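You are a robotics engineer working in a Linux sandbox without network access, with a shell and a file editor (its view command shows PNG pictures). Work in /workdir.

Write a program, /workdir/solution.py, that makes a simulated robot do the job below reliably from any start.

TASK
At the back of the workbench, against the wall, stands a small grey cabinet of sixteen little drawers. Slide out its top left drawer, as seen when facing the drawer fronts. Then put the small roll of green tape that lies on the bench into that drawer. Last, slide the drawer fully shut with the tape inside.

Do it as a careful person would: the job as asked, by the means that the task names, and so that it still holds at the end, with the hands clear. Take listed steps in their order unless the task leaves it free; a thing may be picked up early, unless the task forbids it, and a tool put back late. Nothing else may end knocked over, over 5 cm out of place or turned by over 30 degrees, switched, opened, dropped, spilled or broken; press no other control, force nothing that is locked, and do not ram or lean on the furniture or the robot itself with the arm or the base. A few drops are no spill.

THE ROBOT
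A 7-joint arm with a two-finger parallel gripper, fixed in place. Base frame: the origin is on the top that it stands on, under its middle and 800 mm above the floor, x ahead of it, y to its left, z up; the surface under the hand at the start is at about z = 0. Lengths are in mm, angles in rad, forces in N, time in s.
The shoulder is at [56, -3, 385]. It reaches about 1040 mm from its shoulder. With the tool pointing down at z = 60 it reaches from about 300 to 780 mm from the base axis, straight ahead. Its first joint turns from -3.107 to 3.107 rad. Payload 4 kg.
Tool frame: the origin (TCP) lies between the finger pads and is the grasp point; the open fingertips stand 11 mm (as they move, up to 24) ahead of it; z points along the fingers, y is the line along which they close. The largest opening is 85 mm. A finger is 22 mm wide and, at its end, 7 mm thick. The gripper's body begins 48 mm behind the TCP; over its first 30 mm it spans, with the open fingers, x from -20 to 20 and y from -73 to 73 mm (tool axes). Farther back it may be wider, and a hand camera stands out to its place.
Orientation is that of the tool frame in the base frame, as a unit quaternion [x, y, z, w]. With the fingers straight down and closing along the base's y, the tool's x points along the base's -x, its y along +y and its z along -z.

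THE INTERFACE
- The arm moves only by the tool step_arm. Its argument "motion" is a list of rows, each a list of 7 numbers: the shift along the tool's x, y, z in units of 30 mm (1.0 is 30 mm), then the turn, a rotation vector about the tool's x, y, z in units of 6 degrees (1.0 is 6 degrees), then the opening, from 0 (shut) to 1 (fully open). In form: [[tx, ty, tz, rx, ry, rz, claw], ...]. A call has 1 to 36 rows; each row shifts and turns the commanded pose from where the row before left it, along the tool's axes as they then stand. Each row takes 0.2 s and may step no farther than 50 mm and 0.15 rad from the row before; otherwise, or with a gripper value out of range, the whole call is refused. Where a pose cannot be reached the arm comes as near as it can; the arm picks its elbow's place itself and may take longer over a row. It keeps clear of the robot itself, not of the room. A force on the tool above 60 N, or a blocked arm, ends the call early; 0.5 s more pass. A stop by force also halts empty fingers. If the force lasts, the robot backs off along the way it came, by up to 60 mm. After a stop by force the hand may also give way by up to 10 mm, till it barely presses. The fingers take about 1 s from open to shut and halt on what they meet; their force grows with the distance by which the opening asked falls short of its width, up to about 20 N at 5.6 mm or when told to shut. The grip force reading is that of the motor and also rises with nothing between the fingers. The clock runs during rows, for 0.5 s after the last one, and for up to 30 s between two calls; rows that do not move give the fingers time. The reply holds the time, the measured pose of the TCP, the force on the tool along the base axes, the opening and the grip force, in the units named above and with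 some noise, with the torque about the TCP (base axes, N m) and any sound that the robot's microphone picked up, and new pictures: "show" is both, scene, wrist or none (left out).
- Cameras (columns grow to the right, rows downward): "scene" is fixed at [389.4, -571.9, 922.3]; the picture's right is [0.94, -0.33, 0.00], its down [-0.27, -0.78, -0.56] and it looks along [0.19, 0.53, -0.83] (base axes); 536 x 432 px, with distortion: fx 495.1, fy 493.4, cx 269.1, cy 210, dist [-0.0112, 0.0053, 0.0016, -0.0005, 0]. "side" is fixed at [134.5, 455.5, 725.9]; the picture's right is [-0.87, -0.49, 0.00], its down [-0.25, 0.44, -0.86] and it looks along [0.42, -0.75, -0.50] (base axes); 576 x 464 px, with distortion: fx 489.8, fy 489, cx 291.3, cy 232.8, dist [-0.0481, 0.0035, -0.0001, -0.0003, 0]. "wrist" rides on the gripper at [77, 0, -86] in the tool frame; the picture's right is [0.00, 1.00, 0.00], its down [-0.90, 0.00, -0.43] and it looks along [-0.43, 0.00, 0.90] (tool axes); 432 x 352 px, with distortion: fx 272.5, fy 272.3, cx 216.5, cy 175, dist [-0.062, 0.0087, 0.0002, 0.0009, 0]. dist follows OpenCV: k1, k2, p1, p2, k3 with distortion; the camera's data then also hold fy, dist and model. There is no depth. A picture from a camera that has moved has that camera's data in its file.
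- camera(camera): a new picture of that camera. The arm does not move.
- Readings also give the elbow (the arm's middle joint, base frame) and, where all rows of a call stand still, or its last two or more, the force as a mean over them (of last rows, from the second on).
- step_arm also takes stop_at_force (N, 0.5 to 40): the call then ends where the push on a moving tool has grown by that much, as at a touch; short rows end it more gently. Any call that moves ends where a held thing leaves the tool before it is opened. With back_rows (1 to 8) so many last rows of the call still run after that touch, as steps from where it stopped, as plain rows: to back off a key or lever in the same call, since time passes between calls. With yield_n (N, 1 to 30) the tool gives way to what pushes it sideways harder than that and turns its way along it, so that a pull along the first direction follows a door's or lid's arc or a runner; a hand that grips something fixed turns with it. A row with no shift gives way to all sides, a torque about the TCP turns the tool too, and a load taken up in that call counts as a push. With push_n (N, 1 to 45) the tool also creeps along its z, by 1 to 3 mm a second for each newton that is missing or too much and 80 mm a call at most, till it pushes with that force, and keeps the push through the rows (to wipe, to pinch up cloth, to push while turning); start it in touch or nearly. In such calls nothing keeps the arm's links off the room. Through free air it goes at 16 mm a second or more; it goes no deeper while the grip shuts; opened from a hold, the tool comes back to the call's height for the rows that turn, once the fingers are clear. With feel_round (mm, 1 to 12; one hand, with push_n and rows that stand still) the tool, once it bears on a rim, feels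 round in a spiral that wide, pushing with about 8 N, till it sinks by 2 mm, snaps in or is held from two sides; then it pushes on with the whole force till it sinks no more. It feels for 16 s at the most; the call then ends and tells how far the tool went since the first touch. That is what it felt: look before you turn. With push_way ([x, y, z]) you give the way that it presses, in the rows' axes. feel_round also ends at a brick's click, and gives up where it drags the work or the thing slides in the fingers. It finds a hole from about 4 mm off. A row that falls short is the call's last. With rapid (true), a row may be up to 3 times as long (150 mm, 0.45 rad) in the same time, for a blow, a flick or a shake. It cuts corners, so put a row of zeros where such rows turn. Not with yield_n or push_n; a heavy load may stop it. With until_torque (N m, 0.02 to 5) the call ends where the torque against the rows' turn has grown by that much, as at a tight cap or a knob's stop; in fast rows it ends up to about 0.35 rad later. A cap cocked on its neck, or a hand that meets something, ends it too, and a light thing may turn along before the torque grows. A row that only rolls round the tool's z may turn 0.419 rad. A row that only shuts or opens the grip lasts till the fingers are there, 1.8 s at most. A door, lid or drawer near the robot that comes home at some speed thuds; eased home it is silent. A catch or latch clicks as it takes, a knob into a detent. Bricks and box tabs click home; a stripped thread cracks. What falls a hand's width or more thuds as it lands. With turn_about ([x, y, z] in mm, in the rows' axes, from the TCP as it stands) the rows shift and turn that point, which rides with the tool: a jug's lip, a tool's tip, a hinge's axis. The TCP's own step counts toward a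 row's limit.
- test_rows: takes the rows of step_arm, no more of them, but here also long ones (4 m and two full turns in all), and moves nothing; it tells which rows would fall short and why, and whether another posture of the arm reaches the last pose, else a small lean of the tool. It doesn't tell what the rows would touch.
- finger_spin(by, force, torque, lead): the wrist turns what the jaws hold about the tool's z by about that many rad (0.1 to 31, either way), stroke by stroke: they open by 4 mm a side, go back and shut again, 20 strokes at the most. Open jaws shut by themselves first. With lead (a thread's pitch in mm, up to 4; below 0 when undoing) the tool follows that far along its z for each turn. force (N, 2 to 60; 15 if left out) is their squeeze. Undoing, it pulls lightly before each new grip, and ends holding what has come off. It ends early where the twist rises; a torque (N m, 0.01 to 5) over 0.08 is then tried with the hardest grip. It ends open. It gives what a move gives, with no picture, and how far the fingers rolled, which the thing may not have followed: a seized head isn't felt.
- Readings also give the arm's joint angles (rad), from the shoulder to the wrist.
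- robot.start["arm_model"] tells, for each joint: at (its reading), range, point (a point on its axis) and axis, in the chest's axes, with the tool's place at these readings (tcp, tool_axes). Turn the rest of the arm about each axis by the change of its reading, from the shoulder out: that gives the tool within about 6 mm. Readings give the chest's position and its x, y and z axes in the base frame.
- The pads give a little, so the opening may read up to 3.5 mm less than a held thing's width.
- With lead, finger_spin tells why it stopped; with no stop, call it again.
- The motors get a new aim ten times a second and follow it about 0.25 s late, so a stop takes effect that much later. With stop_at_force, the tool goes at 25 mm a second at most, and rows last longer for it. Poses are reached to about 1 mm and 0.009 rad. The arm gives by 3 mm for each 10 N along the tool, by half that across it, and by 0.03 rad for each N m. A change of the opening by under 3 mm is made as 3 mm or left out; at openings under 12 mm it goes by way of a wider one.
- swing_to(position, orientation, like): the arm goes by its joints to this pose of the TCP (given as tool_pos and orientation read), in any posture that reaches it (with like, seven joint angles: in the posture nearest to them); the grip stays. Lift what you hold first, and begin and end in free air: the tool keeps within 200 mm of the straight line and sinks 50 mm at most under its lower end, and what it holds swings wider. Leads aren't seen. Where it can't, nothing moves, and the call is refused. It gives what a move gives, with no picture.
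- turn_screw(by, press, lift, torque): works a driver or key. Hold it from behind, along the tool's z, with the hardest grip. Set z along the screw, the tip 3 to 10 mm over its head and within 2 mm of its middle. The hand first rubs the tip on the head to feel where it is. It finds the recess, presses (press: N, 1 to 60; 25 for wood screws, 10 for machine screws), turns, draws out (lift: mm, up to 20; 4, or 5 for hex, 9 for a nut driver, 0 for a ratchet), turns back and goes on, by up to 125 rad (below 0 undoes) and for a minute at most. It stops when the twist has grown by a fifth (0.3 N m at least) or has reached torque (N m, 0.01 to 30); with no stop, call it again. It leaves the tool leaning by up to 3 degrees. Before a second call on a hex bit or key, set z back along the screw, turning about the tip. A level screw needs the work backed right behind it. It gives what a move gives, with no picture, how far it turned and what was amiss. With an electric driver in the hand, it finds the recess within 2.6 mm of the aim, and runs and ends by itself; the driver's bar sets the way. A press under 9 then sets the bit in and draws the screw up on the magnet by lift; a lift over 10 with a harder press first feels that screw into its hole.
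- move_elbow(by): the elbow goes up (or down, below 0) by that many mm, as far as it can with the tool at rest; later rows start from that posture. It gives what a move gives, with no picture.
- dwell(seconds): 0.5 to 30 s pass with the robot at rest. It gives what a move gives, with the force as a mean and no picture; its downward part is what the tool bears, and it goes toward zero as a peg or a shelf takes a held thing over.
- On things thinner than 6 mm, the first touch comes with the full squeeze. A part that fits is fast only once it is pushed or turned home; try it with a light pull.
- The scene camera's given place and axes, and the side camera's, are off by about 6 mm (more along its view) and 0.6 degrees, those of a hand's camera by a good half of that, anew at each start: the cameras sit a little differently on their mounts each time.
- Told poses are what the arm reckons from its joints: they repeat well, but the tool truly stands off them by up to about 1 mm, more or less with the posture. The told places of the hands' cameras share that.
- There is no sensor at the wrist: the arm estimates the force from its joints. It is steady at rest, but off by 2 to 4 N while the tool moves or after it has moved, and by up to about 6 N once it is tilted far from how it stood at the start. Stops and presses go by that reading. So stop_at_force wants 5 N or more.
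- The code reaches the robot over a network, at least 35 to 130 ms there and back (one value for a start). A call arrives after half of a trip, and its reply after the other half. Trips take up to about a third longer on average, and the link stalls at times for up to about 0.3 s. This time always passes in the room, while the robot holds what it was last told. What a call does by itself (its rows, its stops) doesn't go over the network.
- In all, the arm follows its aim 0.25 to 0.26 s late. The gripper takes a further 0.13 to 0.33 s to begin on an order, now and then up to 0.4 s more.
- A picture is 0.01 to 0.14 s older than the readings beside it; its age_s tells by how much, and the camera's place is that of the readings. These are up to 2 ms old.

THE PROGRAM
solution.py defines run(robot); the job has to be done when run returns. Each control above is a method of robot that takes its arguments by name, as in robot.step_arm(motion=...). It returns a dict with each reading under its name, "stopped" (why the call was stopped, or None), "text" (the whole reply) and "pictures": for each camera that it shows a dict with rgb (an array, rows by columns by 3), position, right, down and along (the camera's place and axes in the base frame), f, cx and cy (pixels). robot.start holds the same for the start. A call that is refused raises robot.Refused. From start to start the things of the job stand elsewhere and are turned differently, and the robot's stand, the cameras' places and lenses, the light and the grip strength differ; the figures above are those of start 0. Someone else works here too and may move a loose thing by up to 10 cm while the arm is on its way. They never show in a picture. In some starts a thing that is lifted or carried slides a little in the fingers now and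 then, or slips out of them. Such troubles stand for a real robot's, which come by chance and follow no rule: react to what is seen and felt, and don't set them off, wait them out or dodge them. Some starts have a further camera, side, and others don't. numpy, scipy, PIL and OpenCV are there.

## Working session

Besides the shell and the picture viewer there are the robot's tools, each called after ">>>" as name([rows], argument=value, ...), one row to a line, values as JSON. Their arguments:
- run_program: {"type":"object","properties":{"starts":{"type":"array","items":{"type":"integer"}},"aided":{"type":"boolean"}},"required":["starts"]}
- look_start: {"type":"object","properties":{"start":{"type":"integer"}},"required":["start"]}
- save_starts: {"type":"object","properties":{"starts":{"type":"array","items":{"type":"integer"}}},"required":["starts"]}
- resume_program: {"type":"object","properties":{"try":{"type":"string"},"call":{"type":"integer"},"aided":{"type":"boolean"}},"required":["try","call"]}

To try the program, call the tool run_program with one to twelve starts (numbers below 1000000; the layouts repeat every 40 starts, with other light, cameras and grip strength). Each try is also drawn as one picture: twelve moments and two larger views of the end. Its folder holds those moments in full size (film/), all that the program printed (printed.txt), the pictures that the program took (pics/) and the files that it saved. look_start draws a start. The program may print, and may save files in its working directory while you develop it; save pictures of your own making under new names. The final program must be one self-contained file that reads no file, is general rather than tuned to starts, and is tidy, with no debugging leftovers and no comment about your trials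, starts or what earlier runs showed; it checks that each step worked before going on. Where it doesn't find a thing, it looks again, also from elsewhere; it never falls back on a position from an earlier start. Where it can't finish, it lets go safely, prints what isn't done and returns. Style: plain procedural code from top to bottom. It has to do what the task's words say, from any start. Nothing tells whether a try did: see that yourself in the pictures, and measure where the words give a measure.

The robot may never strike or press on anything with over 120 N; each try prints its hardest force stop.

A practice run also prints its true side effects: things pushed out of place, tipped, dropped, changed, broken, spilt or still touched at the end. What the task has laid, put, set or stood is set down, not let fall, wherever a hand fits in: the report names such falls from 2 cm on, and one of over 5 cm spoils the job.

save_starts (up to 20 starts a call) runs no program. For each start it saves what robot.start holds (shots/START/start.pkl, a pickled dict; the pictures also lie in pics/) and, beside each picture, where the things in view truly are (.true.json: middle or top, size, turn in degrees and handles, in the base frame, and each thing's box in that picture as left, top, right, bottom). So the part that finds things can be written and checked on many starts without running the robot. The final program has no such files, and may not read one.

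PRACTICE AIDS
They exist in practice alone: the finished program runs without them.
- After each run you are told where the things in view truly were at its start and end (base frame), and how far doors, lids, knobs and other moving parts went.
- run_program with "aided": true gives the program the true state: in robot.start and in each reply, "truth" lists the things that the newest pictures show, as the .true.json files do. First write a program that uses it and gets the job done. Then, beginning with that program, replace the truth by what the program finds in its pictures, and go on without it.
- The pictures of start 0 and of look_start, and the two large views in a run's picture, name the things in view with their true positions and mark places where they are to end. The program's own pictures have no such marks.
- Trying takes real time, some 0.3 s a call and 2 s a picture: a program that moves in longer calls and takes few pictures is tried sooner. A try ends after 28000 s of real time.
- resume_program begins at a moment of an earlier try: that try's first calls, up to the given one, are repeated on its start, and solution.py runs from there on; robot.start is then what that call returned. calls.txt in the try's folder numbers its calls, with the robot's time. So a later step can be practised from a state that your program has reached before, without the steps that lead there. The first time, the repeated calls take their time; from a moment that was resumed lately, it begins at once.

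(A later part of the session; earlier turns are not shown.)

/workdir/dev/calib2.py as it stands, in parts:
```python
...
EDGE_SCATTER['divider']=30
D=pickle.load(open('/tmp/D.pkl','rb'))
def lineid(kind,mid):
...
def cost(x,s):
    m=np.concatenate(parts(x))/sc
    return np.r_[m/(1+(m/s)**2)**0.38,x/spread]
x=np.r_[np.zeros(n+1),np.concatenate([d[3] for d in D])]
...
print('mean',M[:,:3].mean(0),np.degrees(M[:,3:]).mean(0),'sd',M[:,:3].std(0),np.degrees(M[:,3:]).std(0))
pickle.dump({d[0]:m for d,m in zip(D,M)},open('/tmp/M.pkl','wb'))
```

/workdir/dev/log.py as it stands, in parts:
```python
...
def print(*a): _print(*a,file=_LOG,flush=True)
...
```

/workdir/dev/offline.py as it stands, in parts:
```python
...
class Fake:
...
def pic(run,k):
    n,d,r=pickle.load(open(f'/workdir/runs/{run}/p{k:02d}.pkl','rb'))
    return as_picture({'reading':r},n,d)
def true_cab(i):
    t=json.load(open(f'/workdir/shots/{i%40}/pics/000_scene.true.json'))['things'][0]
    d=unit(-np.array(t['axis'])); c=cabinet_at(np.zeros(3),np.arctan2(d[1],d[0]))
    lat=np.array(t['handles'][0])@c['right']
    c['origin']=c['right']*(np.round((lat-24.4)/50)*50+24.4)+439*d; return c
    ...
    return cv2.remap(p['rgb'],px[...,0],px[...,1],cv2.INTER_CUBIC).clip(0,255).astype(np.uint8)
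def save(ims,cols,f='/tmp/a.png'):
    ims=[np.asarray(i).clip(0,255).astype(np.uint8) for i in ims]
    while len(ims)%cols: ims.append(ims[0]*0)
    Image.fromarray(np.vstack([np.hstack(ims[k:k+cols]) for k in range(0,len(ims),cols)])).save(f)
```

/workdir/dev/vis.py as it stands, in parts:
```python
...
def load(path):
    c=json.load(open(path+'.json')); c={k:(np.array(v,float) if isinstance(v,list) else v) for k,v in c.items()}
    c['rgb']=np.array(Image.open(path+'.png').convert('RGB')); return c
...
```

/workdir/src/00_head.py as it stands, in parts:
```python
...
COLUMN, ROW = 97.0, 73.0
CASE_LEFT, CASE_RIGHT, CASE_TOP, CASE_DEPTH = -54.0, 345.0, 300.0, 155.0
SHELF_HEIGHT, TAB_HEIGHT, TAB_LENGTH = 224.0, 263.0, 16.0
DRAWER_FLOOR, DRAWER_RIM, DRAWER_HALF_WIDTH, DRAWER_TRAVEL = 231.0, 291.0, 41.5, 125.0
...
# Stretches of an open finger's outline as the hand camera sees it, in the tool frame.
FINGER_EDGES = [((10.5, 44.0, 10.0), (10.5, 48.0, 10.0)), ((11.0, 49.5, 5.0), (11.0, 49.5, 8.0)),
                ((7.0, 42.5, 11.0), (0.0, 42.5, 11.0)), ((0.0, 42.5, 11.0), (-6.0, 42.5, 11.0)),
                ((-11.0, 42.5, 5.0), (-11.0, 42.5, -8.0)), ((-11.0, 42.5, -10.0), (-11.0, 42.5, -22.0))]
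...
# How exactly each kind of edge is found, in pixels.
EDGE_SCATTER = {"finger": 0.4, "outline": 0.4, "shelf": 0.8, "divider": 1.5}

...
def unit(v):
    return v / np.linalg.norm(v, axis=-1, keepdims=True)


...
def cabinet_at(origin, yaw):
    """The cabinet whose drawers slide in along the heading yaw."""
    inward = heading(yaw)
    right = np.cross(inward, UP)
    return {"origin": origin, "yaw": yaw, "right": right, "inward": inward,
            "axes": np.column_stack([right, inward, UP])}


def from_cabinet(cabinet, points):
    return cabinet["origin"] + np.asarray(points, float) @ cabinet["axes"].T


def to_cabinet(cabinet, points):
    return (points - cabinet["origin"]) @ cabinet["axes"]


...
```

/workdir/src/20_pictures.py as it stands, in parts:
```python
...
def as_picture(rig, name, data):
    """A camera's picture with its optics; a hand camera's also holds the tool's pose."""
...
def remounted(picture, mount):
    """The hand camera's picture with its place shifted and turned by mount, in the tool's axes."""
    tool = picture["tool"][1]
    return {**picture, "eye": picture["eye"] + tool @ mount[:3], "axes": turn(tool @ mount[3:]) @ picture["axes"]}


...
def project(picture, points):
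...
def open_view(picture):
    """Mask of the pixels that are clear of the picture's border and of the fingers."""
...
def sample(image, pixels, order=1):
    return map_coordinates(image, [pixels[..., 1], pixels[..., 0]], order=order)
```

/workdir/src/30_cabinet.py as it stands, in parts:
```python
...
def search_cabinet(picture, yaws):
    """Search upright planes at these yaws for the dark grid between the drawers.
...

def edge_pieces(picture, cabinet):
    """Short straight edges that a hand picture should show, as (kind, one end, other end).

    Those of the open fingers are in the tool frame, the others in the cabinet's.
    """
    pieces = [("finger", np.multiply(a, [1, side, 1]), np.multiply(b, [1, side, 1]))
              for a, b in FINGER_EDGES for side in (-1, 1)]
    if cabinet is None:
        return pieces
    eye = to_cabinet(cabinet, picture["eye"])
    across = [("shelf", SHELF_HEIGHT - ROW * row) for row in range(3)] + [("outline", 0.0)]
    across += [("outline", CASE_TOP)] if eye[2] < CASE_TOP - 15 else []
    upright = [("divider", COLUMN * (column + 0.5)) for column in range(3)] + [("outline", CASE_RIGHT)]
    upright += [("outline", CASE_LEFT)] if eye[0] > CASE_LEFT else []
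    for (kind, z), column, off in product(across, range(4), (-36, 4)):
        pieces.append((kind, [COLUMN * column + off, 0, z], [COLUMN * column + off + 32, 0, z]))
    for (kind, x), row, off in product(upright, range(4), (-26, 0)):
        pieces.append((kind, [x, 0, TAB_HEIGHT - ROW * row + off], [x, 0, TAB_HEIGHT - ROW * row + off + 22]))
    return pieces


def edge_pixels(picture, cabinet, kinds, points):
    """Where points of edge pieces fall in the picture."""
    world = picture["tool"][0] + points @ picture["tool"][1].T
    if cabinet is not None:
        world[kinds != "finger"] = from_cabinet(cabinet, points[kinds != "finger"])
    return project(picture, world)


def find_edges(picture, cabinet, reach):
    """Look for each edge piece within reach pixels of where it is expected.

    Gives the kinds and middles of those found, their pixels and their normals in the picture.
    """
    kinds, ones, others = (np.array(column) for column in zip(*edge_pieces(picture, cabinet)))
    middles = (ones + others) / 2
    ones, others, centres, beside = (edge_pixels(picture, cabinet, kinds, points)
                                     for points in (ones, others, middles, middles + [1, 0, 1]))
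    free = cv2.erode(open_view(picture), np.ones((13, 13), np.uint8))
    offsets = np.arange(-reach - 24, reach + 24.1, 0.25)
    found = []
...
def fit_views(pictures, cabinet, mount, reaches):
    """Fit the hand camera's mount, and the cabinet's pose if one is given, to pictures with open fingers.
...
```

```bash
cd /workdir && cat > /tmp/f.py <<'E'
exec(open('/workdir/dev/offline.py').read())
M=[];Rr=[]
for i in range(20):
    s=Fake(i).start; p=as_picture({'reading':s},'wrist',s['pictures']['wrist'])
    _,m,sh=fit_views([p],None,np.zeros(6),[20,8,3]); r=fit_views.dbg[1][0]*0.4
    print(i,m[:3],np.degrees(m[3:]),round(sh,2),r); M.append(m)
M=np.array(M); print('mean',M[:,:3].mean(0),np.degrees(M[:,3:]).mean(0),'sd',M[:,:3].std(0),np.degrees(M[:,3:]).std(0))
E
python3 /tmp/f.py; cat runs/005_start9/log.txt | sed -n 1,75p | cut -c1-170
```

```text
0 [3.94 4.26 2.54] [ 0.02  0.2  -0.2 ] 0.83 [-1.81  0.42  0.14  0.1  -0.02  0.17 -0.16  1.03  0.41 -1.07  0.13 -1.55]
1 [ 1.2  -3.4  -1.25] [ 0.05  0.16 -0.02] 0.91 [ 2.23  1.17 -0.9  -0.05  0.03 -0.    0.06  0.15 -0.15  0.11 -0.21]
2 [ 0.93 -0.71 -2.84] [-0.15  0.18  0.17] 0.92 [-0.21  1.44  0.12 -0.12 -0.14  0.12 -0.07  0.16  0.72 -0.59  0.84 -0.33]
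3 [-3.3   2.49  3.96] [-0.1   0.21 -0.03] 0.91 [-1.35  0.41  0.17  0.05  0.1  -0.24  0.53  0.63 -0.32  0.75 -0.32]
4 [-1.05 -2.4  -0.79] [ 0.05  0.12 -0.05] 0.92 [ 0.08  2.04  0.56 -0.81  0.1   0.01 -0.04  0.07  0.14 -0.31  0.11 -0.14]
5 [-3.29  0.62  0.45] [-0.06  0.21  0.02] 0.83 [-1.53  1.39  0.3  -0.11 -0.21  0.11  0.06  0.09  0.53 -0.76  0.31 -0.6 ]
6 [-2.03 -1.53  6.73] [ 0.01  0.14 -0.07] 0.82 [ 0.74  0.15  0.1  -0.07  0.07  0.08  0.14  0.19 -1.57  0.04 -2.  ]
7 [ 2.49 -3.66  1.57] [ 0.15  0.19 -0.07] 0.83 [-1.97  0.74  0.06 -0.01 -0.24  0.31 -0.01 -0.02  0.42 -0.96  0.09 -1.47]
8 [-2.98 -0.63  3.81] [ 0.6   0.18 -0.51] 0.67 [-1.56  1.42 -0.   -0.2  -0.15 -0.   -0.38 -0.07  0.44 -1.74  0.39 -1.86]
9 [-7.2  -0.44  5.4 ] [ 0.22  0.18 -0.13] 0.75 [-1.72  2.07  0.16 -0.11 -0.09  0.05 -0.08 -0.01  0.57 -1.04  0.29 -1.33]
10 [-0.31 -0.71 -2.54] [ 0.06 -0.02 -0.13] 0.82 [ 2.68 -1.12 -1.47  0.11  0.07 -0.49 -0.05  0.02 -0.02 -0.03 -0.1 ]
11 [1.08 1.21 3.27] [-0.26  0.25  0.21] 0.91 [-0.21  1.51  0.07 -0.14  0.1  -0.16  0.15  1.07 -0.55  0.99 -0.55]
12 [ 0.37  1.89 10.02] [ 0.08  0.34 -0.08] 0.83 [-2.4   3.42  0.25 -0.82 -0.02  0.07 -0.07 -0.05  0.48 -0.34  0.22 -0.13]
13 [-0.81 -0.29 -0.86] [ 0.07  0.13 -0.05] 1.0 [-0.23  0.25 -0.01  0.03 -0.18  0.16 -0.14  0.12  0.98 -1.    0.86 -1.16]
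14 [-1.08  1.89  1.57] [ 0.01  0.16 -0.02] 0.83 [-1.44  0.36  0.25  0.16  0.03  0.42 -0.22  0.1   0.48 -1.08  0.22 -1.33]
15 [ 0.95 -2.53  0.37] [-0.37  0.12  0.38] 0.82 [-0.36  1.61 -1.52 -0.09 -0.14  0.13 -0.07  0.17  1.08 -0.68 -0.77]
16 [-0.56  1.08 -1.94] [ 0.27  0.04 -0.43] 0.83 [-1.19  0.4  -0.72 -0.09 -0.2   0.1  -0.45  0.04  0.36 -1.25  0.04 -1.53]
17 [ 0.36 -2.45  5.05] [ 0.33  0.22 -0.17] 0.82 [-0.24  0.76  0.05 -0.42  0.09 -0.11  0.08  0.87 -1.55  0.34 -1.87]
18 [ 0.53 -0.41 -4.52] [-0.24  0.11  0.24] 0.83 [-0.54  1.39 -0.04 -0.11 -0.17  0.16 -0.11  0.17  1.14 -0.58  1.35 -0.6 ]
19 [-1.15  0.37  0.24] [ 0.04  0.1  -0.03] 0.83 [-1.1   0.51  0.06  0.14 -0.01  0.21 -0.27  0.14  0.81 -1.38  1.15 -1.34]
mean [-0.6  -0.27  1.51] [ 0.04  0.16 -0.05] sd [2.35 2.01 3.53] [0.21 0.07 0.2 ]
  1 step_  t 1.9 [36.1, 288.6, 475.4] F [0.3, -0.9, -1.4] g 85.3  
  2 swing  t 6.5 [174.0, 276.1, 465.0] F [0.4, -1.0, -1.5] g 85.3 [ 0.91  0.02  0.09  1.71 -0.34  1.55  0.19] 
  3 swing  t 11.1 [337.6, 196.8, 485.9] F [-0.3, -1.7, -0.9] g 85.3 [ 0.03  0.11  0.02  1.73 -0.67  1.59 -1.13] 
  4 picture 1 wrist
  5 swing  t 14.3 [311.4, 609.1, 354.7] F [-0.2, -2.7, -1.1] g 85.3 [ 0.87  0.7  -0.04  1.24 -0.75  1.06 -1.57] 
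  6 picture 2 wrist
  7 swing  t 22.6 [268.1, 614.9, 262.8] F [0.1, -3.7, -1.8] g 85.3 [ 0.73  1.25 -0.04  1.27 -1.51  1.57  0.95] 
  8 picture 3 wrist
  9 step_  t 24.3 [183.7, 700.1, 262.8] F [-0.3, -3.1, -1.9] g 85.3  
  10 picture 4 wrist
  11 step_  t 26.1 [183.7, 699.9, 263.0] F [0.1, -2.4, -2.1] g 19.9  
  12 step_  t 27.7 [169.0, 715.0, 262.2] F [0.6, -2.8, -0.2] g 19.9  
  13 step_ 7 t 32.0 [148.0, 736.1, 262.4] F [2.0, -3.5, -1.9] g 19.9  stopped in row 19: the force on the tool changed by as much as was asked; the commanded pose now lie
front felt at -0.72
  14 step_ 8 t 33.6 [147.6, 734.4, 263.9] F [1.2, -2.0, -0.8] g 19.9  
  15 step_  t 35.0 [147.7, 734.4, 263.4] F [1.6, -2.0, -1.7] g 2.7  
  16 step_  t 35.8 [147.7, 734.4, 263.4] F [1.6, -2.0, -1.8] g 2.7  
  17 step_ 40 t 41.1 [231.1, 651.0, 263.4] F [2.7, -1.2, -1.2] g 2.7  
  18 step_ 9 t 43.2 [235.8, 646.2, 263.5] F [1.9, -2.1, -2.7] g 2.7  stopped in row 7: the force on the tool changed by as much as was asked; the commanded pose now lies 
  19 step_  t 44.4 [235.8, 646.2, 263.4] F [2.5, -2.5, -2.7] g 19.9  
  20 step_  t 45.6 [267.9, 614.4, 263.1] F [2.8, -3.4, -1.7] g 19.9  
  21 step_  t 47.4 [267.1, 614.4, 263.6] F [2.1, -3.0, -1.5] g 85.3  
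  22 picture 5 scene
  23 swing  t 52.7 [277.1, 190.4, 440.1] F [0.0, 0.1, -1.6] g 85.3 [ 0.72 -0.05  0.01  1.8   0.    1.39  0.95] 
  24 swing  t 54.8 [208.9, 247.6, 440.2] F [0.2, -0.5, 0.4] g 85.3 [ 0.87 -0.05 -0.14  1.79 -0.01  1.39  1.44] 
  25 swing  t 58.2 [241.3, 302.0, 160.2] F [0.2, -0.5, -1.1] g 85.3 [ 1.02  0.52 -0.02  2.15  0.02  0.47  1.41] 
  26 picture 6 wrist
resting 0.91 [272.7 258.3  13. ] [-0.07  0.08  0.99]
  27 step_  t 60.6 [282.8, 279.6, 66.6] F [-0.1, 0.3, 1.0] g 35.7  
  28 picture 7 wrist
resting 0.93 [271.  260.6  15.2] [-0.04  0.07  1.  ]
  29 step_  t 61.8 [281.7, 280.3, 57.5] F [-0.1, 1.3, 0.9] g 35.7  
  30 step_ 8 t 63.7 [282.4, 279.9, 42.6] F [0.2, 0.8, 1.9] g 35.7  stopped in row 6: the force on the tool changed by as much as was asked; the commanded pose now lies on
  31 step_  t 65.7 [284.6, 275.6, 171.7] F [-0.4, -0.8, -1.1] g 35.7  
  32 step_  t 67.3 [284.8, 275.8, 171.6] F [-0.3, -0.3, -1.7] g 85.3  
  33 picture 8 scene
  34 swing  t 68.7 [242.0, 301.3, 160.2] F [0.7, 1.0, -2.1] g 85.3 [ 1.03  0.52  0.01  2.15 -0.01  0.47  1.44] 
  35 picture 9 wrist
resting 0.87 [272.2 258.1  13. ] [-0.06  0.07  1.  ]
  36 swing  t 73.1 [292.5, 259.7, 173.5] F [-0.5, 0.2, -0.1] g 85.3 [ 0.9   0.5  -0.02  2.13  0.19  0.55  0.5 ] 
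  37 step_  t 74.6 [289.8, 262.2, 67.6] F [-0.6, -0.4, -0.6] g 36.3  
  38 picture 10 wrist
resting 0.92 [277.9 262.6  15. ] [0.   0.07 1.  ]
  39 step_  t 76.0 [299.4, 266.4, 69.5] F [0.4, 0.1, 0.8] g 36.3  
  40 picture 11 wrist
resting 0.96 [277.8 262.6  15.4] [0.03 0.08 1.  ]
  41 step_  t 77.2 [299.5, 266.5, 57.6] F [0.8, -0.2, -0.7] g 36.3  
  42 step_ 8 t 79.0 [299.5, 265.3, 42.4] F [1.3, -1.2, -0.7] g 36.3  stopped in row 6: the force on the tool changed by as much as was asked; the commanded pose now lies 
  43 step_  t 81.0 [298.7, 263.7, 174.6] F [0.9, 0.4, 1.2] g 36.3  
  44 step_  t 82.5 [298.7, 263.7, 174.3] F [0.9, 0.3, 1.3] g 85.3  
  45 picture 12 scene
  46 swing  t 86.1 [242.7, 300.4, 160.3] F [0.4, 0.5, 0.1] g 85.3 [ 1.02  0.52 -0.    2.15  0.01  0.47  1.42] 
  47 picture 13 wrist
resting 0.92 [272.8 257.3  11.9] [-0.08  0.09  0.99]
  48 swing  t 89.2 [271.1, 280.4, 169.3] F [-1.7, 0.9, -0.8] g 85.3 [1.04 0.51 0.01 2.12 0.22 0.55 1.94] 
  49 step_  t 90.8 [268.2, 283.9, 63.8] F [0.0, 0.1, -0.8] g 36.8  
  50 picture 14 wrist
resting 0.98 [268.3 254.4  15.2] [-0.08  0.04  1.  ]
  51 step_  t 92.1 [264.3, 278.1, 69.0] F [0.5, 0.3, -1.0] g 36.8  
  52 picture 15 wrist
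resting 0.95 [268.5 254.5  15.5] [-0.08  0.04  1.  ]
  53 step_  t 93.4 [264.9, 277.6, 56.4] F [-0.9, -1.7, 0.5] g 36.8  
  54 step_ 8 t 95.2 [266.0, 277.6, 41.6] F [-0.9, 1.5, 4.0] g 36.8  stopped in row 6: the force on the tool changed by as much as was asked; the commanded pose now lies o
  55 step_  t 97.2 [266.2, 274.9, 174.0] F [0.2, 0.5, -0.6] g 36.8  
  56 step_  t 99.0 [266.3, 275.0, 173.7] F [0.2, 0.4, -0.7] g 85.3  
  57 picture 16 scene
  58 swing  t 101.4 [241.3, 301.1, 160.4] F [0.3, -1.7, -0.4] g 85.3 [ 1.01  0.52 -0.02  2.15  0.02  0.47  1.42] 
  59 picture 17 wrist
resting 0.92 [272.3 257.3  12.1] [-0.08  0.09  0.99]
  60 swing  t 108.2 [284.4, 242.9, 174.1] F [0.5, 2.0, 0.7] g 85.3 [ 0.93  0.47  0.01  2.19  0.23  0.52 -0.42] 
  61 step_  t 109.8 [282.0, 245.9, 68.4] F [-1.3, -0.2, -0.6] g 35.7  
  62 picture 18 wrist
resting 0.84 [284.  259.3  16.5] [0.01 0.03 1.  ]
  63 step_  t 111.5 [298.9, 244.9, 71.6] F [-0.1, -0.9, -1.1] g 35.7  
  64 picture 19 wrist
```

```bash
cd /workdir && sed -i "s|    return np.r_\[m/(1+(m/s)\*\*2)\*\*0.38,x/spread\]|    return np.r_[m/(1+(m/s)**2)**0.38,x/spread,(x[n+1:]/spread[n+1:]).reshape(R,6)[:,3:].mean(0)*300,(x[:6])*1.5]|" dev/calib2.py && python3 dev/calib2.py && cat > /tmp/v1.py <<'E'
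exec(open('/workdir/dev/offline.py').read())
import matplotlib; matplotlib.use('Agg'); import matplotlib.pyplot as plt
D=pickle.load(open('/tmp/D.pkl','rb')); M=pickle.load(open('/tmp/M.pkl','rb'))
fig,ax=plt.subplots(4,5,figsize=(20,12))
o=np.arange(-16,16,.2)
for run,tc,P,m,E in D:
    for v,p in enumerate(P):
        q=remounted(p,M[run]); g=q['rgb'].mean(2)
        for j,(kind,val) in enumerate([('z',300),('z',224),('z',0),('x',-54),('x',48.5)]):
            A,B=np.meshgrid(o+val,np.linspace(-5,35,20) if kind=='z' else np.linspace(238,285,20))
            pts=np.stack([B,A*0,A],-1) if kind=='z' else np.stack([A,A*0,B],-1)
            if v==1 and kind=='x': pts[...,2]-=73
            pr=sample(g,project(q,from_cabinet(tc,pts))).mean(0)
            ax[v,j].plot(o+val,pr,lw=.8); ax[v,j].grid(True); ax[v,j].set_title(f'view{v+1} {kind}{val}')
plt.tight_layout(); plt.savefig('/tmp/a.png',dpi=80)
E
python3 /tmp/v1.py
```

```text
y0 0.3506976110265836
('f', 0) -1.43  | n 22 med -0.14 mad 0.12 | n 22 med -0.19 mad 0.12 | n 22 med -0.13 mad 0.17 | n 22 med -0.24 mad 0.16
('f', 1) -0.78  | n 22 med -0.03 mad 0.14 | n 22 med -0.07 mad 0.12 | n 21 med  0.01 mad 0.19 | n 22 med  0.10 mad 0.19
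('f', 2) 0.71  | n 22 med  0.02 mad 0.11 | n 22 med  0.01 mad 0.16 | n 22 med  0.13 mad 0.10 | n 22 med  0.18 mad 0.13
('f', 3) 0.68  | n 22 med -0.01 mad 0.13 | n 22 med  0.00 mad 0.12 | n 22 med  0.10 mad 0.11 | n 22 med  0.14 mad 0.14
('f', 4) 0.00  | n 22 med -0.06 mad 0.12 | n 22 med -0.08 mad 0.12 | n 22 med  0.02 mad 0.19 | n 22 med  0.02 mad 0.17
('f', 5) 0.00  | n 22 med -0.11 mad 0.14 | n 22 med -0.10 mad 0.15 | n 21 med -0.02 mad 0.19 | n 22 med -0.01 mad 0.13
('x', np.float64(-54.0)) 0.66  | n  6 med  0.17 mad 0.37 | n 60 med  0.03 mad 0.33 | n 66 med -0.09 mad 0.60 | n 25 med  0.40 mad 0.59
('x', np.float64(48.5)) 1.82  | n 88 med -1.85 mad 0.44 | n 88 med -3.25 mad 0.84 | n 61 med  1.33 mad 0.98 | n 43 med  3.05 mad 1.79
('x', np.float64(145.5)) -4.07  | n 88 med -0.27 mad 0.21 | n 86 med -0.50 mad 0.33 | n 13 med -1.36 mad 0.58 |                        
('x', np.float64(242.5)) -4.21  | n 86 med -0.39 mad 0.18 | n 71 med -0.84 mad 0.24 |                         |                        
('x', np.float64(345.0)) -1.10  | n 71 med -0.10 mad 0.16 | n 73 med  0.04 mad 0.17 |                         |                        
('z', np.float64(0.0)) 12.98  | n 88 med -0.17 mad 0.17 | n 71 med  2.87 mad 3.49 |                         |                        
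('z', np.float64(78.0)) 1.84  | n 88 med -3.09 mad 0.30 | n 71 med  0.43 mad 0.66 | n 27 med  0.45 mad 1.27 |                        
('z', np.float64(151.0)) 0.79  | n 88 med -3.46 mad 0.32 | n 70 med  0.29 mad 0.29 | n 29 med -0.09 mad 0.74 | n 19 med  7.75 mad 2.77
('z', np.float64(224.0)) -0.00  | n 86 med -3.75 mad 0.36 | n 87 med  0.27 mad 0.27 | n 31 med -0.22 mad 0.67 | n 10 med  0.19 mad 0.78
('z', np.float64(300.0)) -1.66  |                         |                         | n 34 med  0.27 mad 1.13 | n 24 med  0.43 mad 2.27
004_start6 [-2.8  -2.17  7.37] [-0.45  0.17  0.03]
004_start8 [-3.47 -0.09  4.93] [ 0.68 -0.1  -0.16]
004_start11 [0.46 0.54 4.01] [-0.21  0.14 -0.26]
005_start1 [ 1.29 -2.15 -0.41] [0.4  0.01 0.34]
005_start4 [-1.02 -1.63  0.03] [ 0.28 -0.08  0.2 ]
005_start5 [-3.27  0.72  1.71] [ 0.04 -0.22  0.01]
005_start7 [ 1.76 -4.58  2.28] [-0.27  0.14 -0.19]
005_start9 [-7.23 -1.04  6.74] [-0.03 -0.3  -0.22]
005_start14 [-1.81  1.81  2.23] [-0.12  0.1   0.11]
005_start15 [ 0.09 -2.42  1.28] [-0.17 -0.01  0.17]
005_start18 [-0.45 -0.63 -3.95] [-0.16  0.16 -0.03]
mean [-1.5  -1.06  2.38] [-0.  0.  0.] sd [2.48 1.71 3.13] [0.31 0.15 0.19]Traceback (most recent call last):
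  File "/tmp/v1.py", line 2, in <module>
    import matplotlib; matplotlib.use('Agg'); import matplotlib.pyplot as plt
    ^^^^^^^^^^^^^^^^^
ModuleNotFoundError: No module named 'matplotlib'
```

View /tmp/a.png

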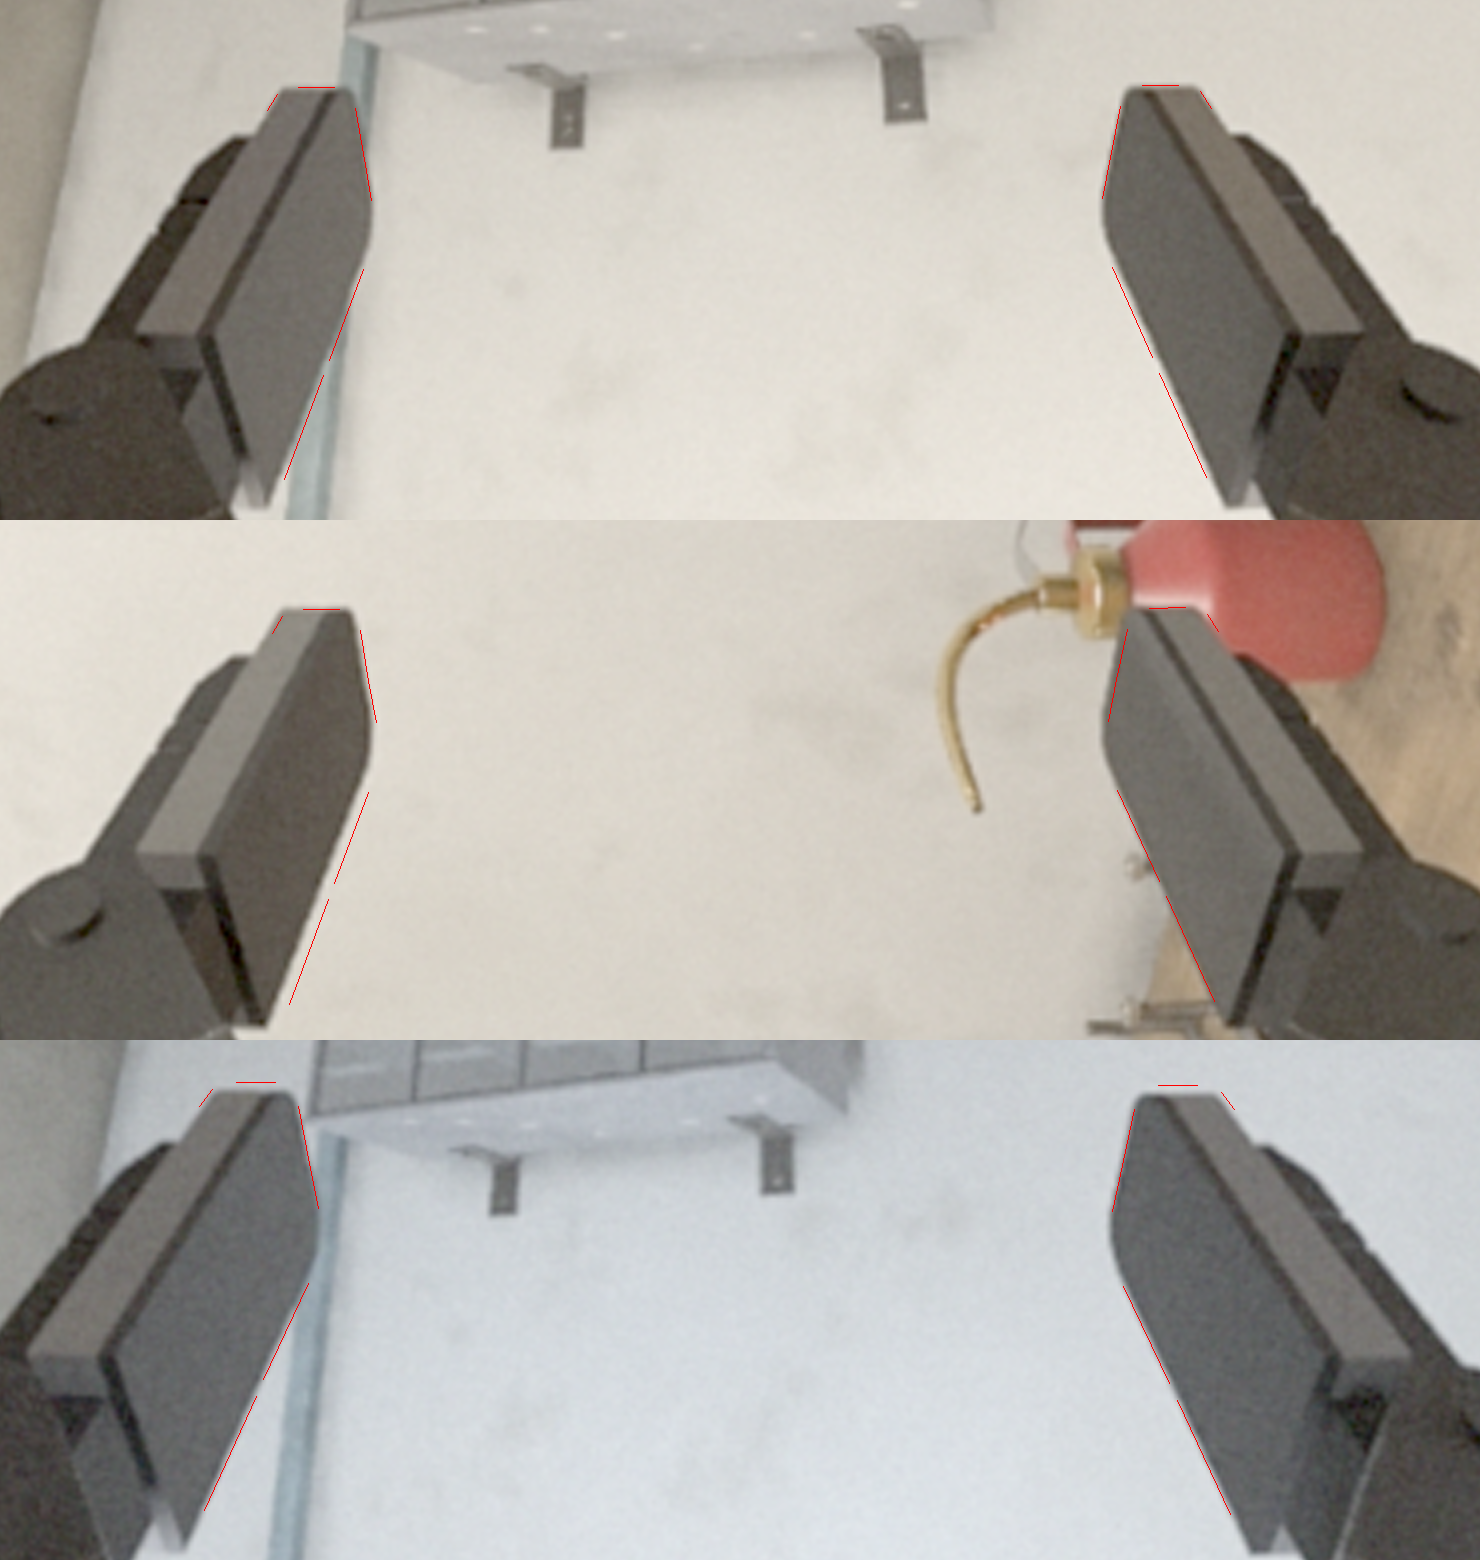

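```bash
cd /workdir && cat > /tmp/v1.py <<'E'
exec(open('/workdir/dev/offline.py').read())
D=pickle.load(open('/tmp/D.pkl','rb')); M=pickle.load(open('/tmp/M.pkl','rb'))
o=np.arange(-16,16,.2)
F=[('z',300),('z',224),('z',0),('x',-54),('x',48.5)]
ims=[np.full((240,320,3),255,np.uint8) for _ in range(20)]
rng=np.random.default_rng(0)
for k,im in enumerate(ims):
    for t in range(-15,16,5): cv2.line(im,(160+10*t,0),(160+10*t,240),(150,)*3 if t==0 else (225,)*3,1)
    cv2.putText(im,f'v{k//5+1} {F[k%5]}',(5,14),0,.45,(0,0,0)); cv2.rectangle(im,(0,0),(319,239),(0,0,0))
for run,tc,P,m,E in D:
    col=tuple(int(c) for c in rng.integers(0,220,3))
    for v,p in enumerate(P):
        q=remounted(p,M[run]); g=q['rgb'].mean(2)
        for j,(kind,val) in enumerate(F):
            A,B=np.meshgrid(o+val,np.linspace(-5,35,20) if kind=='z' else np.linspace(238,285,20))
            pts=np.stack([B,A*0,A],-1) if kind=='z' else np.stack([A,A*0,B],-1)
            if v==1 and kind=='x': pts[...,2]-=73
            gg=g if val!=0 else (q['rgb'][...,0]-q['rgb'][...,2]+40)
            pr=sample(gg,project(q,from_cabinet(tc,pts))).mean(0)
            cv2.polylines(ims[v*5+j],[np.c_[160+10*o,240-pr*(1 if j in(0,3) else 1.8)].round().astype(np.int32)],False,col,1,cv2.LINE_AA)
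save(ims,5)
E
python3 /tmp/v1.py
```

```text
(no output)
```

View /tmp/a.png

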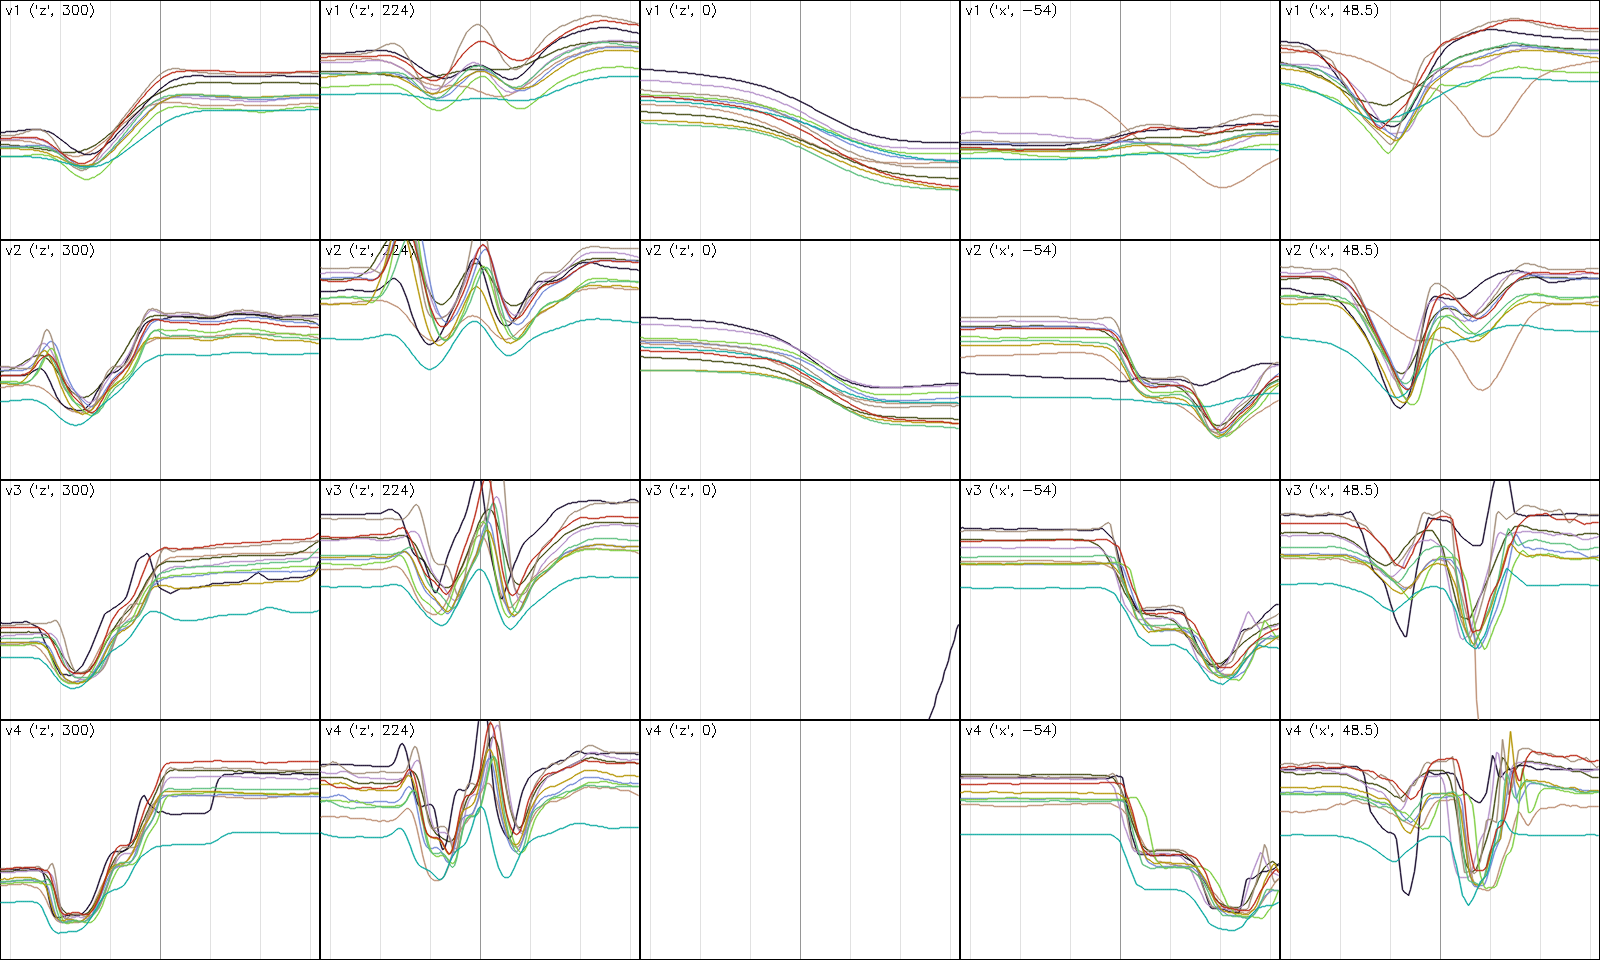

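```bash
cd /workdir && python3 - <<'E'
s=open('src/30_cabinet.py').read()
a=s.index('def edge_pieces'); 
new='''def edge_pieces(picture, cabinet):
    """Short straight edges that a hand picture should show, as (kind, one end, other end).

    Those of the open fingers are in the tool frame, the others in the cabinet's. An upright
    shows as a dark line on the side that faces the camera, a shelf as two dark lines.
    """
    pieces = [("finger", np.multiply(a, [1, side, 1]), np.multiply(b, [1, side, 1]))
              for a, b in FINGER_EDGES for side in (-1, 1)]
    if cabinet is None:
        return pieces
    eye = to_cabinet(cabinet, picture["eye"])
    across = [("shelf", SHELF_HEIGHT - ROW * row) for row in range(3)] + [("lid", LID_HEIGHT)]
    upright = [("outline", CASE_RIGHT)] + [("outline", CASE_LEFT)] * int(eye[0] > CASE_LEFT)
    for column, side in product(range(4), (-1, 1)):
        x = COLUMN * column + side * (COLUMN / 2 - SHADOW_OFFSET)
        if side * (x - eye[0]) > 0.15 * abs(eye[1]):
            upright.append(("upright", x))
    for (kind, z), column, off in product(across, range(4), (-36, 4)):
        pieces.append((kind, [COLUMN * column + off, 0, z], [COLUMN * column + off + 32, 0, z]))
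    for (kind, x), row, off in product(upright, range(4), (-26, 0)):
        pieces.append((kind, [x, 0, TAB_HEIGHT - ROW * row + off], [x, 0, TAB_HEIGHT - ROW * row + off + 22]))
    return pieces


def edge_pixels(picture, cabinet, kinds, points):
    """Where points of edge pieces fall in the picture."""
    world = picture["tool"][0] + points @ picture["tool"][1].T
    if cabinet is not None:
        world[kinds != "finger"] = from_cabinet(cabinet, points[kinds != "finger"])
    return project(picture, world)


def edge_strength(kind, profile, per_mm):
    """How well each place of a colour profile, sampled four times a pixel, matches that kind of edge."""
    width = 4 * max(1.0, {"lid": 2.0, "shelf": 1.2, "upright": 1.5}.get(kind, 0) * per_mm)
    if kind in ("finger", "outline", "lid"):
        return width * np.linalg.norm(gaussian_filter1d(profile, width, order=1), axis=0)
    grey = profile.mean(0)
    dark = gaussian_filter1d(np.maximum(np.median(grey) - grey, 0), 0.7 * width)
    apart = int(round(4 * SHADOW_OFFSET * per_mm))
    return dark if kind == "upright" else np.sqrt(np.roll(dark, apart) * np.roll(dark, -apart))


def find_edges(picture, cabinet, reach):
    """Look for each edge piece within reach pixels of where it is expected.

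    Gives the kinds and middles of those found, their pixels and their normals in the picture.
    """
    kinds, ones, others = (np.array(column) for column in zip(*edge_pieces(picture, cabinet)))
    middles = (ones + others) / 2
    ones, others, centres, beside = (edge_pixels(picture, cabinet, kinds, points)
                                     for points in (ones, others, middles, middles + [1, 0, 1]))
    free = cv2.erode(open_view(picture), np.ones((13, 13), np.uint8))
    offsets = np.arange(-reach - 24, reach + 24.1, 0.25)
    found = []
    for kind, middle, one, other, centre, aside in zip(kinds, middles, ones, others, centres, beside):
        line = np.linspace(one, other, 14)
        if kind != "finger" and not sample(free, line, 0).all():
            continue
        normal = unit(other - one)[::-1] * [1, -1]
        band = line[:, None] + offsets[:, None] * normal
        profile = np.array([sample(plane, band).mean(0) for plane in np.moveaxis(picture["rgb"], 2, 0)])
        strength = edge_strength(kind, profile, abs((aside - centre) @ normal))
        i = np.argmax(np.where(abs(offsets) <= reach, strength, 0))
        if abs(offsets[i]) < reach and strength[i] > 1.5:
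            found.append((kind, middle, centre + offsets[i] * normal, normal))
    return [np.array(column) for column in zip(*found)]


def fit_views(pictures, cabinet, mount, reaches):
    """Fit the hand camera's mount, and the cabinet's pose if one is given, to pictures with open fingers.

    Gives both, and the share of the edges found in the last picture that fit.
    """
    spread = np.r_[2.5, 2.5, 4, 0.005, 0.005, 0.005, 100, 100, 0.5, 0.2, np.full(3 * len(pictures), POSE_SCATTER)]

    def moved(x, stray=0):
        return cabinet and cabinet_at(cabinet["origin"] + x[6:9] + stray, cabinet["yaw"] + x[9])

    def misfits(x, edges):
        return [((edge_pixels(remounted(picture, x[:6]), moved(x, stray), kinds, middles) - pixels) * normals).sum(1)
                / np.array([EDGE_SCATTER[kind] for kind in kinds])
                for picture, stray, (kinds, middles, pixels, normals) in zip(pictures, x[10:].reshape(-1, 3), edges)]

    def cost(x, edges, scale):
        misfit = np.concatenate(misfits(x, edges))
        return np.r_[misfit / (1 + (misfit / scale) ** 2) ** 0.38, x / spread]

    x = np.r_[mount, np.zeros(len(spread) - 6)]
    for reach in reaches:
        edges = [find_edges(remounted(picture, x[:6]), moved(x), reach) for picture in pictures]
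        if not all(edges):
            return cabinet, mount, 0.0
        x = least_squares(cost, x, args=(edges, reach / 2), x_scale=spread, max_nfev=30).x
    fit_views.dbg = (edges, misfits(x, edges))  # DEV
    return moved(x), x[:6], np.mean(abs(misfits(x, edges)[-1]) < 2.5)


'''
open('src/30_cabinet.py','w').write(s[:a]+new)
s=open('src/00_head.py').read()
s=s.replace('CASE_DEPTH = -54.0, 345.0, 300.0, 155.0','CASE_DEPTH = -53.3, 344.0, 300.0, 155.0')
s=s.replace('SHELF_HEIGHT, TAB_HEIGHT, TAB_LENGTH = 224.0, 263.0, 16.0','SHELF_HEIGHT, LID_HEIGHT, SHADOW_OFFSET = 223.7, 296.3, 3.8\nTAB_HEIGHT, TAB_LENGTH = 263.0, 16.0')
s=s.replace('''[((10.5, 44.0, 10.0), (10.5, 48.0, 10.0)), ((11.0, 49.5, 5.0), (11.0, 49.5, 8.0)),
                ((7.0, 42.5, 11.0), (0.0, 42.5, 11.0)), ((0.0, 42.5, 11.0), (-6.0, 42.5, 11.0)),''','''[((10.5, 44.0, 8.5), (10.5, 48.0, 8.5)), ((11.0, 48.7, 4.0), (11.0, 48.7, 7.0)),
                ((7.0, 42.5, 11.7), (0.0, 42.5, 11.7)), ((0.0, 42.5, 11.7), (-6.0, 42.5, 11.7)),''')
s=s.replace('EDGE_SCATTER = {"finger": 0.4, "outline": 0.4, "shelf": 0.8, "divider": 1.5}','EDGE_SCATTER = {"finger": 0.4, "outline": 0.5, "shelf": 0.7, "lid": 1.0, "upright": 1.0}\nPOSE_SCATTER = 0.5')
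open('src/00_head.py','w').write(s)
E
cat > /tmp/t.py <<'E'
exec(open('/workdir/dev/offline.py').read())
import os
A=[];MM={}
for run in sys.argv[1:] or '004_start6 004_start8 004_start11 005_start1 005_start4 005_start5 005_start7 005_start9 005_start14 005_start15 005_start18'.split():
    i=int(run.split('start')[1]); tc=true_cab(i)
    err=lambda c:np.r_[to_cabinet(tc,c['origin']),np.degrees((c['yaw']-tc['yaw']+3)%(2*np.pi)-3)]
    P=[pic(run,k) for k in (1,2,3,4)]
    t=time.time()
    _,m,sh=fit_views(P[:2],None,np.zeros(6),[20,8,3]); out='%2d f%.2f'%(i,sh)
    s,c=search_cabinet(remounted(P[1],m),tc['yaw']+np.radians(np.arange(-10.2,11,1.5))); out+=' ov %.2f %s'%(s,err(c).round(1))
    a=[]
    for n in (2,3,4):
        c,m,sh=fit_views(P[1:n],c,m,[12,6,3]); out+=' | %s %.2f'%(err(c).round(1),sh); a.append(err(c))
    A.append(a); MM[run]=m
    print(out,m[:3].round(1),np.degrees(m[3:]),'%.1fs'%(time.time()-t))
A=np.array(A); print(A.mean(0)); print(A.std(0))
pickle.dump(MM,open('/tmp/M.pkl','wb'))
E
python3 /tmp/t.py; python3 /tmp/f.py | tail -21 | cut -c1-130
```

```text
 6 f1.00 ov 0.60 [-2.   7.2  0.   0.3] | [ 1.1  3.8 -0.3  0.1] 0.95 | [-0.3  2.2 -0.5  0.3] 1.00 | [-0.3  1.8 -0.6  0.5] 1.00 [-2.8 -2.1  7.5] [-0.4   0.12  0.04] 1.1s
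 8 f1.00 ov 0.50 [-7.9 -0.8  0.   0.3] | [-2.2  2.8 -0.2 -0.1] 1.00 | [-2.   2.5 -0.4 -0.1] 1.00 | [-2.2  2.8 -0.5 -0.1] 1.00 [-3.5 -0.7  4.9] [ 0.41 -0.11 -0.25] 0.9s
11 f1.00 ov 0.70 [-7.8 -4.7  0.   0.3] | [ 0.6  1.7 -0.1 -0.4] 1.00 | [-0.8  1.5 -0.6 -0.1] 1.00 | [-0.9  2.  -0.9 -0.1] 1.00 [0.4 0.5 3.8] [-0.34  0.17 -0.17] 0.9s
 1 f1.00 ov 0.61 [-8.5 -4.1  0.   1.8] | [-3.1  2.7 -0.2 -0.1] 1.00 | [-2.6  3.2 -0.2 -0.2] 1.00 | [-2.2  2.4  0.  -0. ] 1.00 [ 1.3 -2.8 -0.4] [ 0.13 -0.01  0.23] 1.0s
 4 f1.00 ov 0.66 [-4.9 -1.3  0.   0.3] | [-1.2  2.8 -0.2 -0.2] 1.00 | [-0.8  3.1 -0.3 -0.3] 1.00 | [-0.8  2.8 -0.3 -0.3] 0.91 [-1.1 -1.8  0. ] [ 0.17 -0.05  0.2 ] 0.9s
 5 f1.00 ov 0.58 [-7.8 -5.8  0.   0.3] | [-1.3  2.  -0.2 -0.3] 1.00 | [-1.9  2.7 -0.1 -0.2] 1.00 | [-2.1  2.6 -0.2 -0.2] 1.00 [-3.3  0.3  1.7] [-0.22 -0.26  0.01] 0.9s
 7 f1.00 ov 0.61 [ 1.2 -1.2  0.   0.3] | [ 1.5  2.1 -0.1 -0.6] 1.00 | [ 0.5  2.  -0.1 -0.4] 1.00 | [ 0.9  1.5  0.1 -0.3] 0.92 [ 1.6 -4.   2.2] [-0.14  0.23  0.01] 0.9s
 9 f1.00 ov 0.62 [-2.2  8.1  0.  -1.2] | [-0.3  1.9 -0.3 -0.4] 1.00 | [-0.9  2.5 -0.4 -0.2] 1.00 | [-1.   2.5 -0.5 -0.2] 0.95 [-7.3 -1.2  6.7] [-0.15 -0.25 -0.23] 0.9s
14 f1.00 ov 0.69 [-4.9 -1.3  0.   0.3] | [-0.9  2.9 -0.  -0.4] 1.00 | [-1.3  2.8  0.  -0.3] 1.00 | [-1.3  2.5  0.1 -0.2] 0.95 [-1.8  1.5  2.2] [-0.26  0.09  0.08] 0.9s
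15 f1.00 ov 0.61 [-3.6 -6.1  0.   1.8] | [-0.1  2.  -0.2 -0.2] 1.00 | [-0.7  2.3 -0.5 -0.1] 1.00 | [-0.9  2.2 -0.8 -0.1] 1.00 [ 0.1 -2.7  1.2] [-0.34 -0.01  0.19] 0.9s
18 f1.00 ov 0.57 [-1.8 -0.7  0.   0.3] | [-0.   3.  -0.1 -0.5] 1.00 | [-0.8  2.3 -0.1 -0.3] 1.00 | [-0.9  2.2 -0.1 -0.3] 0.96 [-0.5 -0.7 -4. ] [-0.25  0.17  0.05] 1.0s
[[-0.51  2.52 -0.17 -0.27]
 [-1.04  2.47 -0.3  -0.17]
 [-1.06  2.31 -0.33 -0.12]]
[[1.32 0.61 0.1  0.19]
 [0.81 0.46 0.19 0.18]
 [0.87 0.39 0.34 0.21]]
0 [3.22 4.12 3.24] [-0.24  0.    0.02] 0.91 [ 2.75 -0.05 -0.14  0.28  0.09  0.02  0.15 -0.32  0.32 -0.28  0.11]
1 [ 1.28 -3.2  -0.28] [ 0.04 -0.04  0.09] 1.0 [-0.06 -0.36  0.07  0.   -0.03 -0.01 -0.05 -0.16  0.14 -0.19  0.1 ]
2 [ 0.51 -0.74 -1.92] [-0.07 -0.1   0.05] 1.0 [ 0.31 -0.    0.01  0.24  0.2   0.01  0.2   0.02 -0.25  0.02 -0.49  0.28]
3 [-3.54  2.85  4.64] [-0.1  -0.12  0.13] 1.0 [-0.14 -0.36 -0.13  0.25  0.02  0.   -0.21 -0.07  0.17 -0.08  0.42]
4 [-0.99 -2.3   0.13] [ 0.08 -0.1  -0.02] 0.92 [ 2.35  0.08 -0.57  0.16 -0.01 -0.01  0.05  0.05 -0.2  -0.03 -0.18  0.21]
5 [-3.44  0.49  1.52] [-0.12 -0.13  0.04] 1.0 [ 0.02  0.02 -0.19  0.19 -0.07  0.03  0.18  0.03 -0.04  0.05 -0.28  0.07]
6 [-2.66 -1.55  7.6 ] [-0.21 -0.04  0.19] 1.0 [-0.08 -0.43 -0.13  0.05 -0.04  0.09 -0.01 -0.08 -0.04 -0.32 -0.05]
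7 [ 1.97 -3.7   2.37] [0.01 0.02 0.09] 1.0 [-0.08 -0.48 -0.09  0.01 -0.06 -0.04 -0.11 -0.03  0.22 -0.32 -0.06]
8 [-3.61 -0.91  4.63] [ 0.34 -0.05 -0.32] 1.0 [ 0.07  0.08 -0.5  -0.61 -0.11 -0.12 -0.09 -0.11  0.03 -0.15  0.01  0.08]
9 [-7.45 -0.85  6.51] [ 0.04 -0.14 -0.18] 1.0 [ 0.2   0.29 -0.27  0.06  0.05  0.17  0.04 -0.08 -0.   -0.04 -0.26 -0.03]
10 [-0.35 -0.66 -1.96] [ 0.09 -0.03 -0.13] 0.83 [ 1.27  0.07 -2.76 -0.04  0.39 -0.05 -0.34 -0.01 -0.05  0.15 -0.06 -0.09]
11 [0.63 1.1  3.96] [-0.1  -0.03 -0.03] 1.0 [ 0.09  0.05 -0.19  0.39  0.03  0.16  0.03 -0.23  0.29 -0.21  0.04]
12 [ 0.41  1.88 11.15] [ 0.08 -0.01 -0.08] 0.92 [-0.   -1.39 -0.64  0.13  0.14 -0.13 -0.13 -0.17 -0.14  0.32 -0.12  0.28]
13 [-1.57 -0.47 -0.13] [-0.01 -0.08 -0.07] 1.0 [ 0.35  0.02  0.04  0.    0.13 -0.03  0.13 -0.03 -0.02  0.01 -0.24  0.05]
14 [-1.62  1.64  2.3 ] [-0.19 -0.08  0.09] 1.0 [ 0.11 -0.12 -0.04  0.19  0.15 -0.03  0.15 -0.03 -0.2   0.31 -0.2   0.06]
15 [ 0.19 -2.39  1.1 ] [-0.17 -0.03  0.21] 0.83 [-0.01  0.11 -1.56  0.28  0.06  0.14  0.07  0.14 -0.19 -0.01 -1.4  -0.02]
16 [-1.26  0.94 -1.33] [ 0.05 -0.07 -0.19] 0.92 [ 0.33 -0.02 -1.38 -0.22  0.07 -0.25  0.07  0.01 -0.14  0.01 -0.14  0.03]
17 [-0.5  -2.87  5.75] [ 0.1   0.01 -0.15] 1.0 [ 0.6  -0.5  -0.49 -0.04 -0.15  0.21 -0.11 -0.12  0.13 -0.37 -0.1 ]
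18 [-0.15 -0.37 -3.63] [-0.11 -0.08  0.09] 1.0 [-0.    0.   -0.02  0.19  0.03  0.06  0.03  0.05  0.04  0.05 -0.19  0.05]
19 [-2.01  0.29  0.97] [-0.05 -0.04  0.05] 1.0 [-0.02 -0.03 -0.01  0.02  0.02  0.    0.01  0.   -0.   -0.01 -0.    0.  ]
mean [-1.05 -0.34  2.33] [-0.03 -0.06 -0.01] sd [2.31 2.   3.58] [0.13 0.04 0.13]
```

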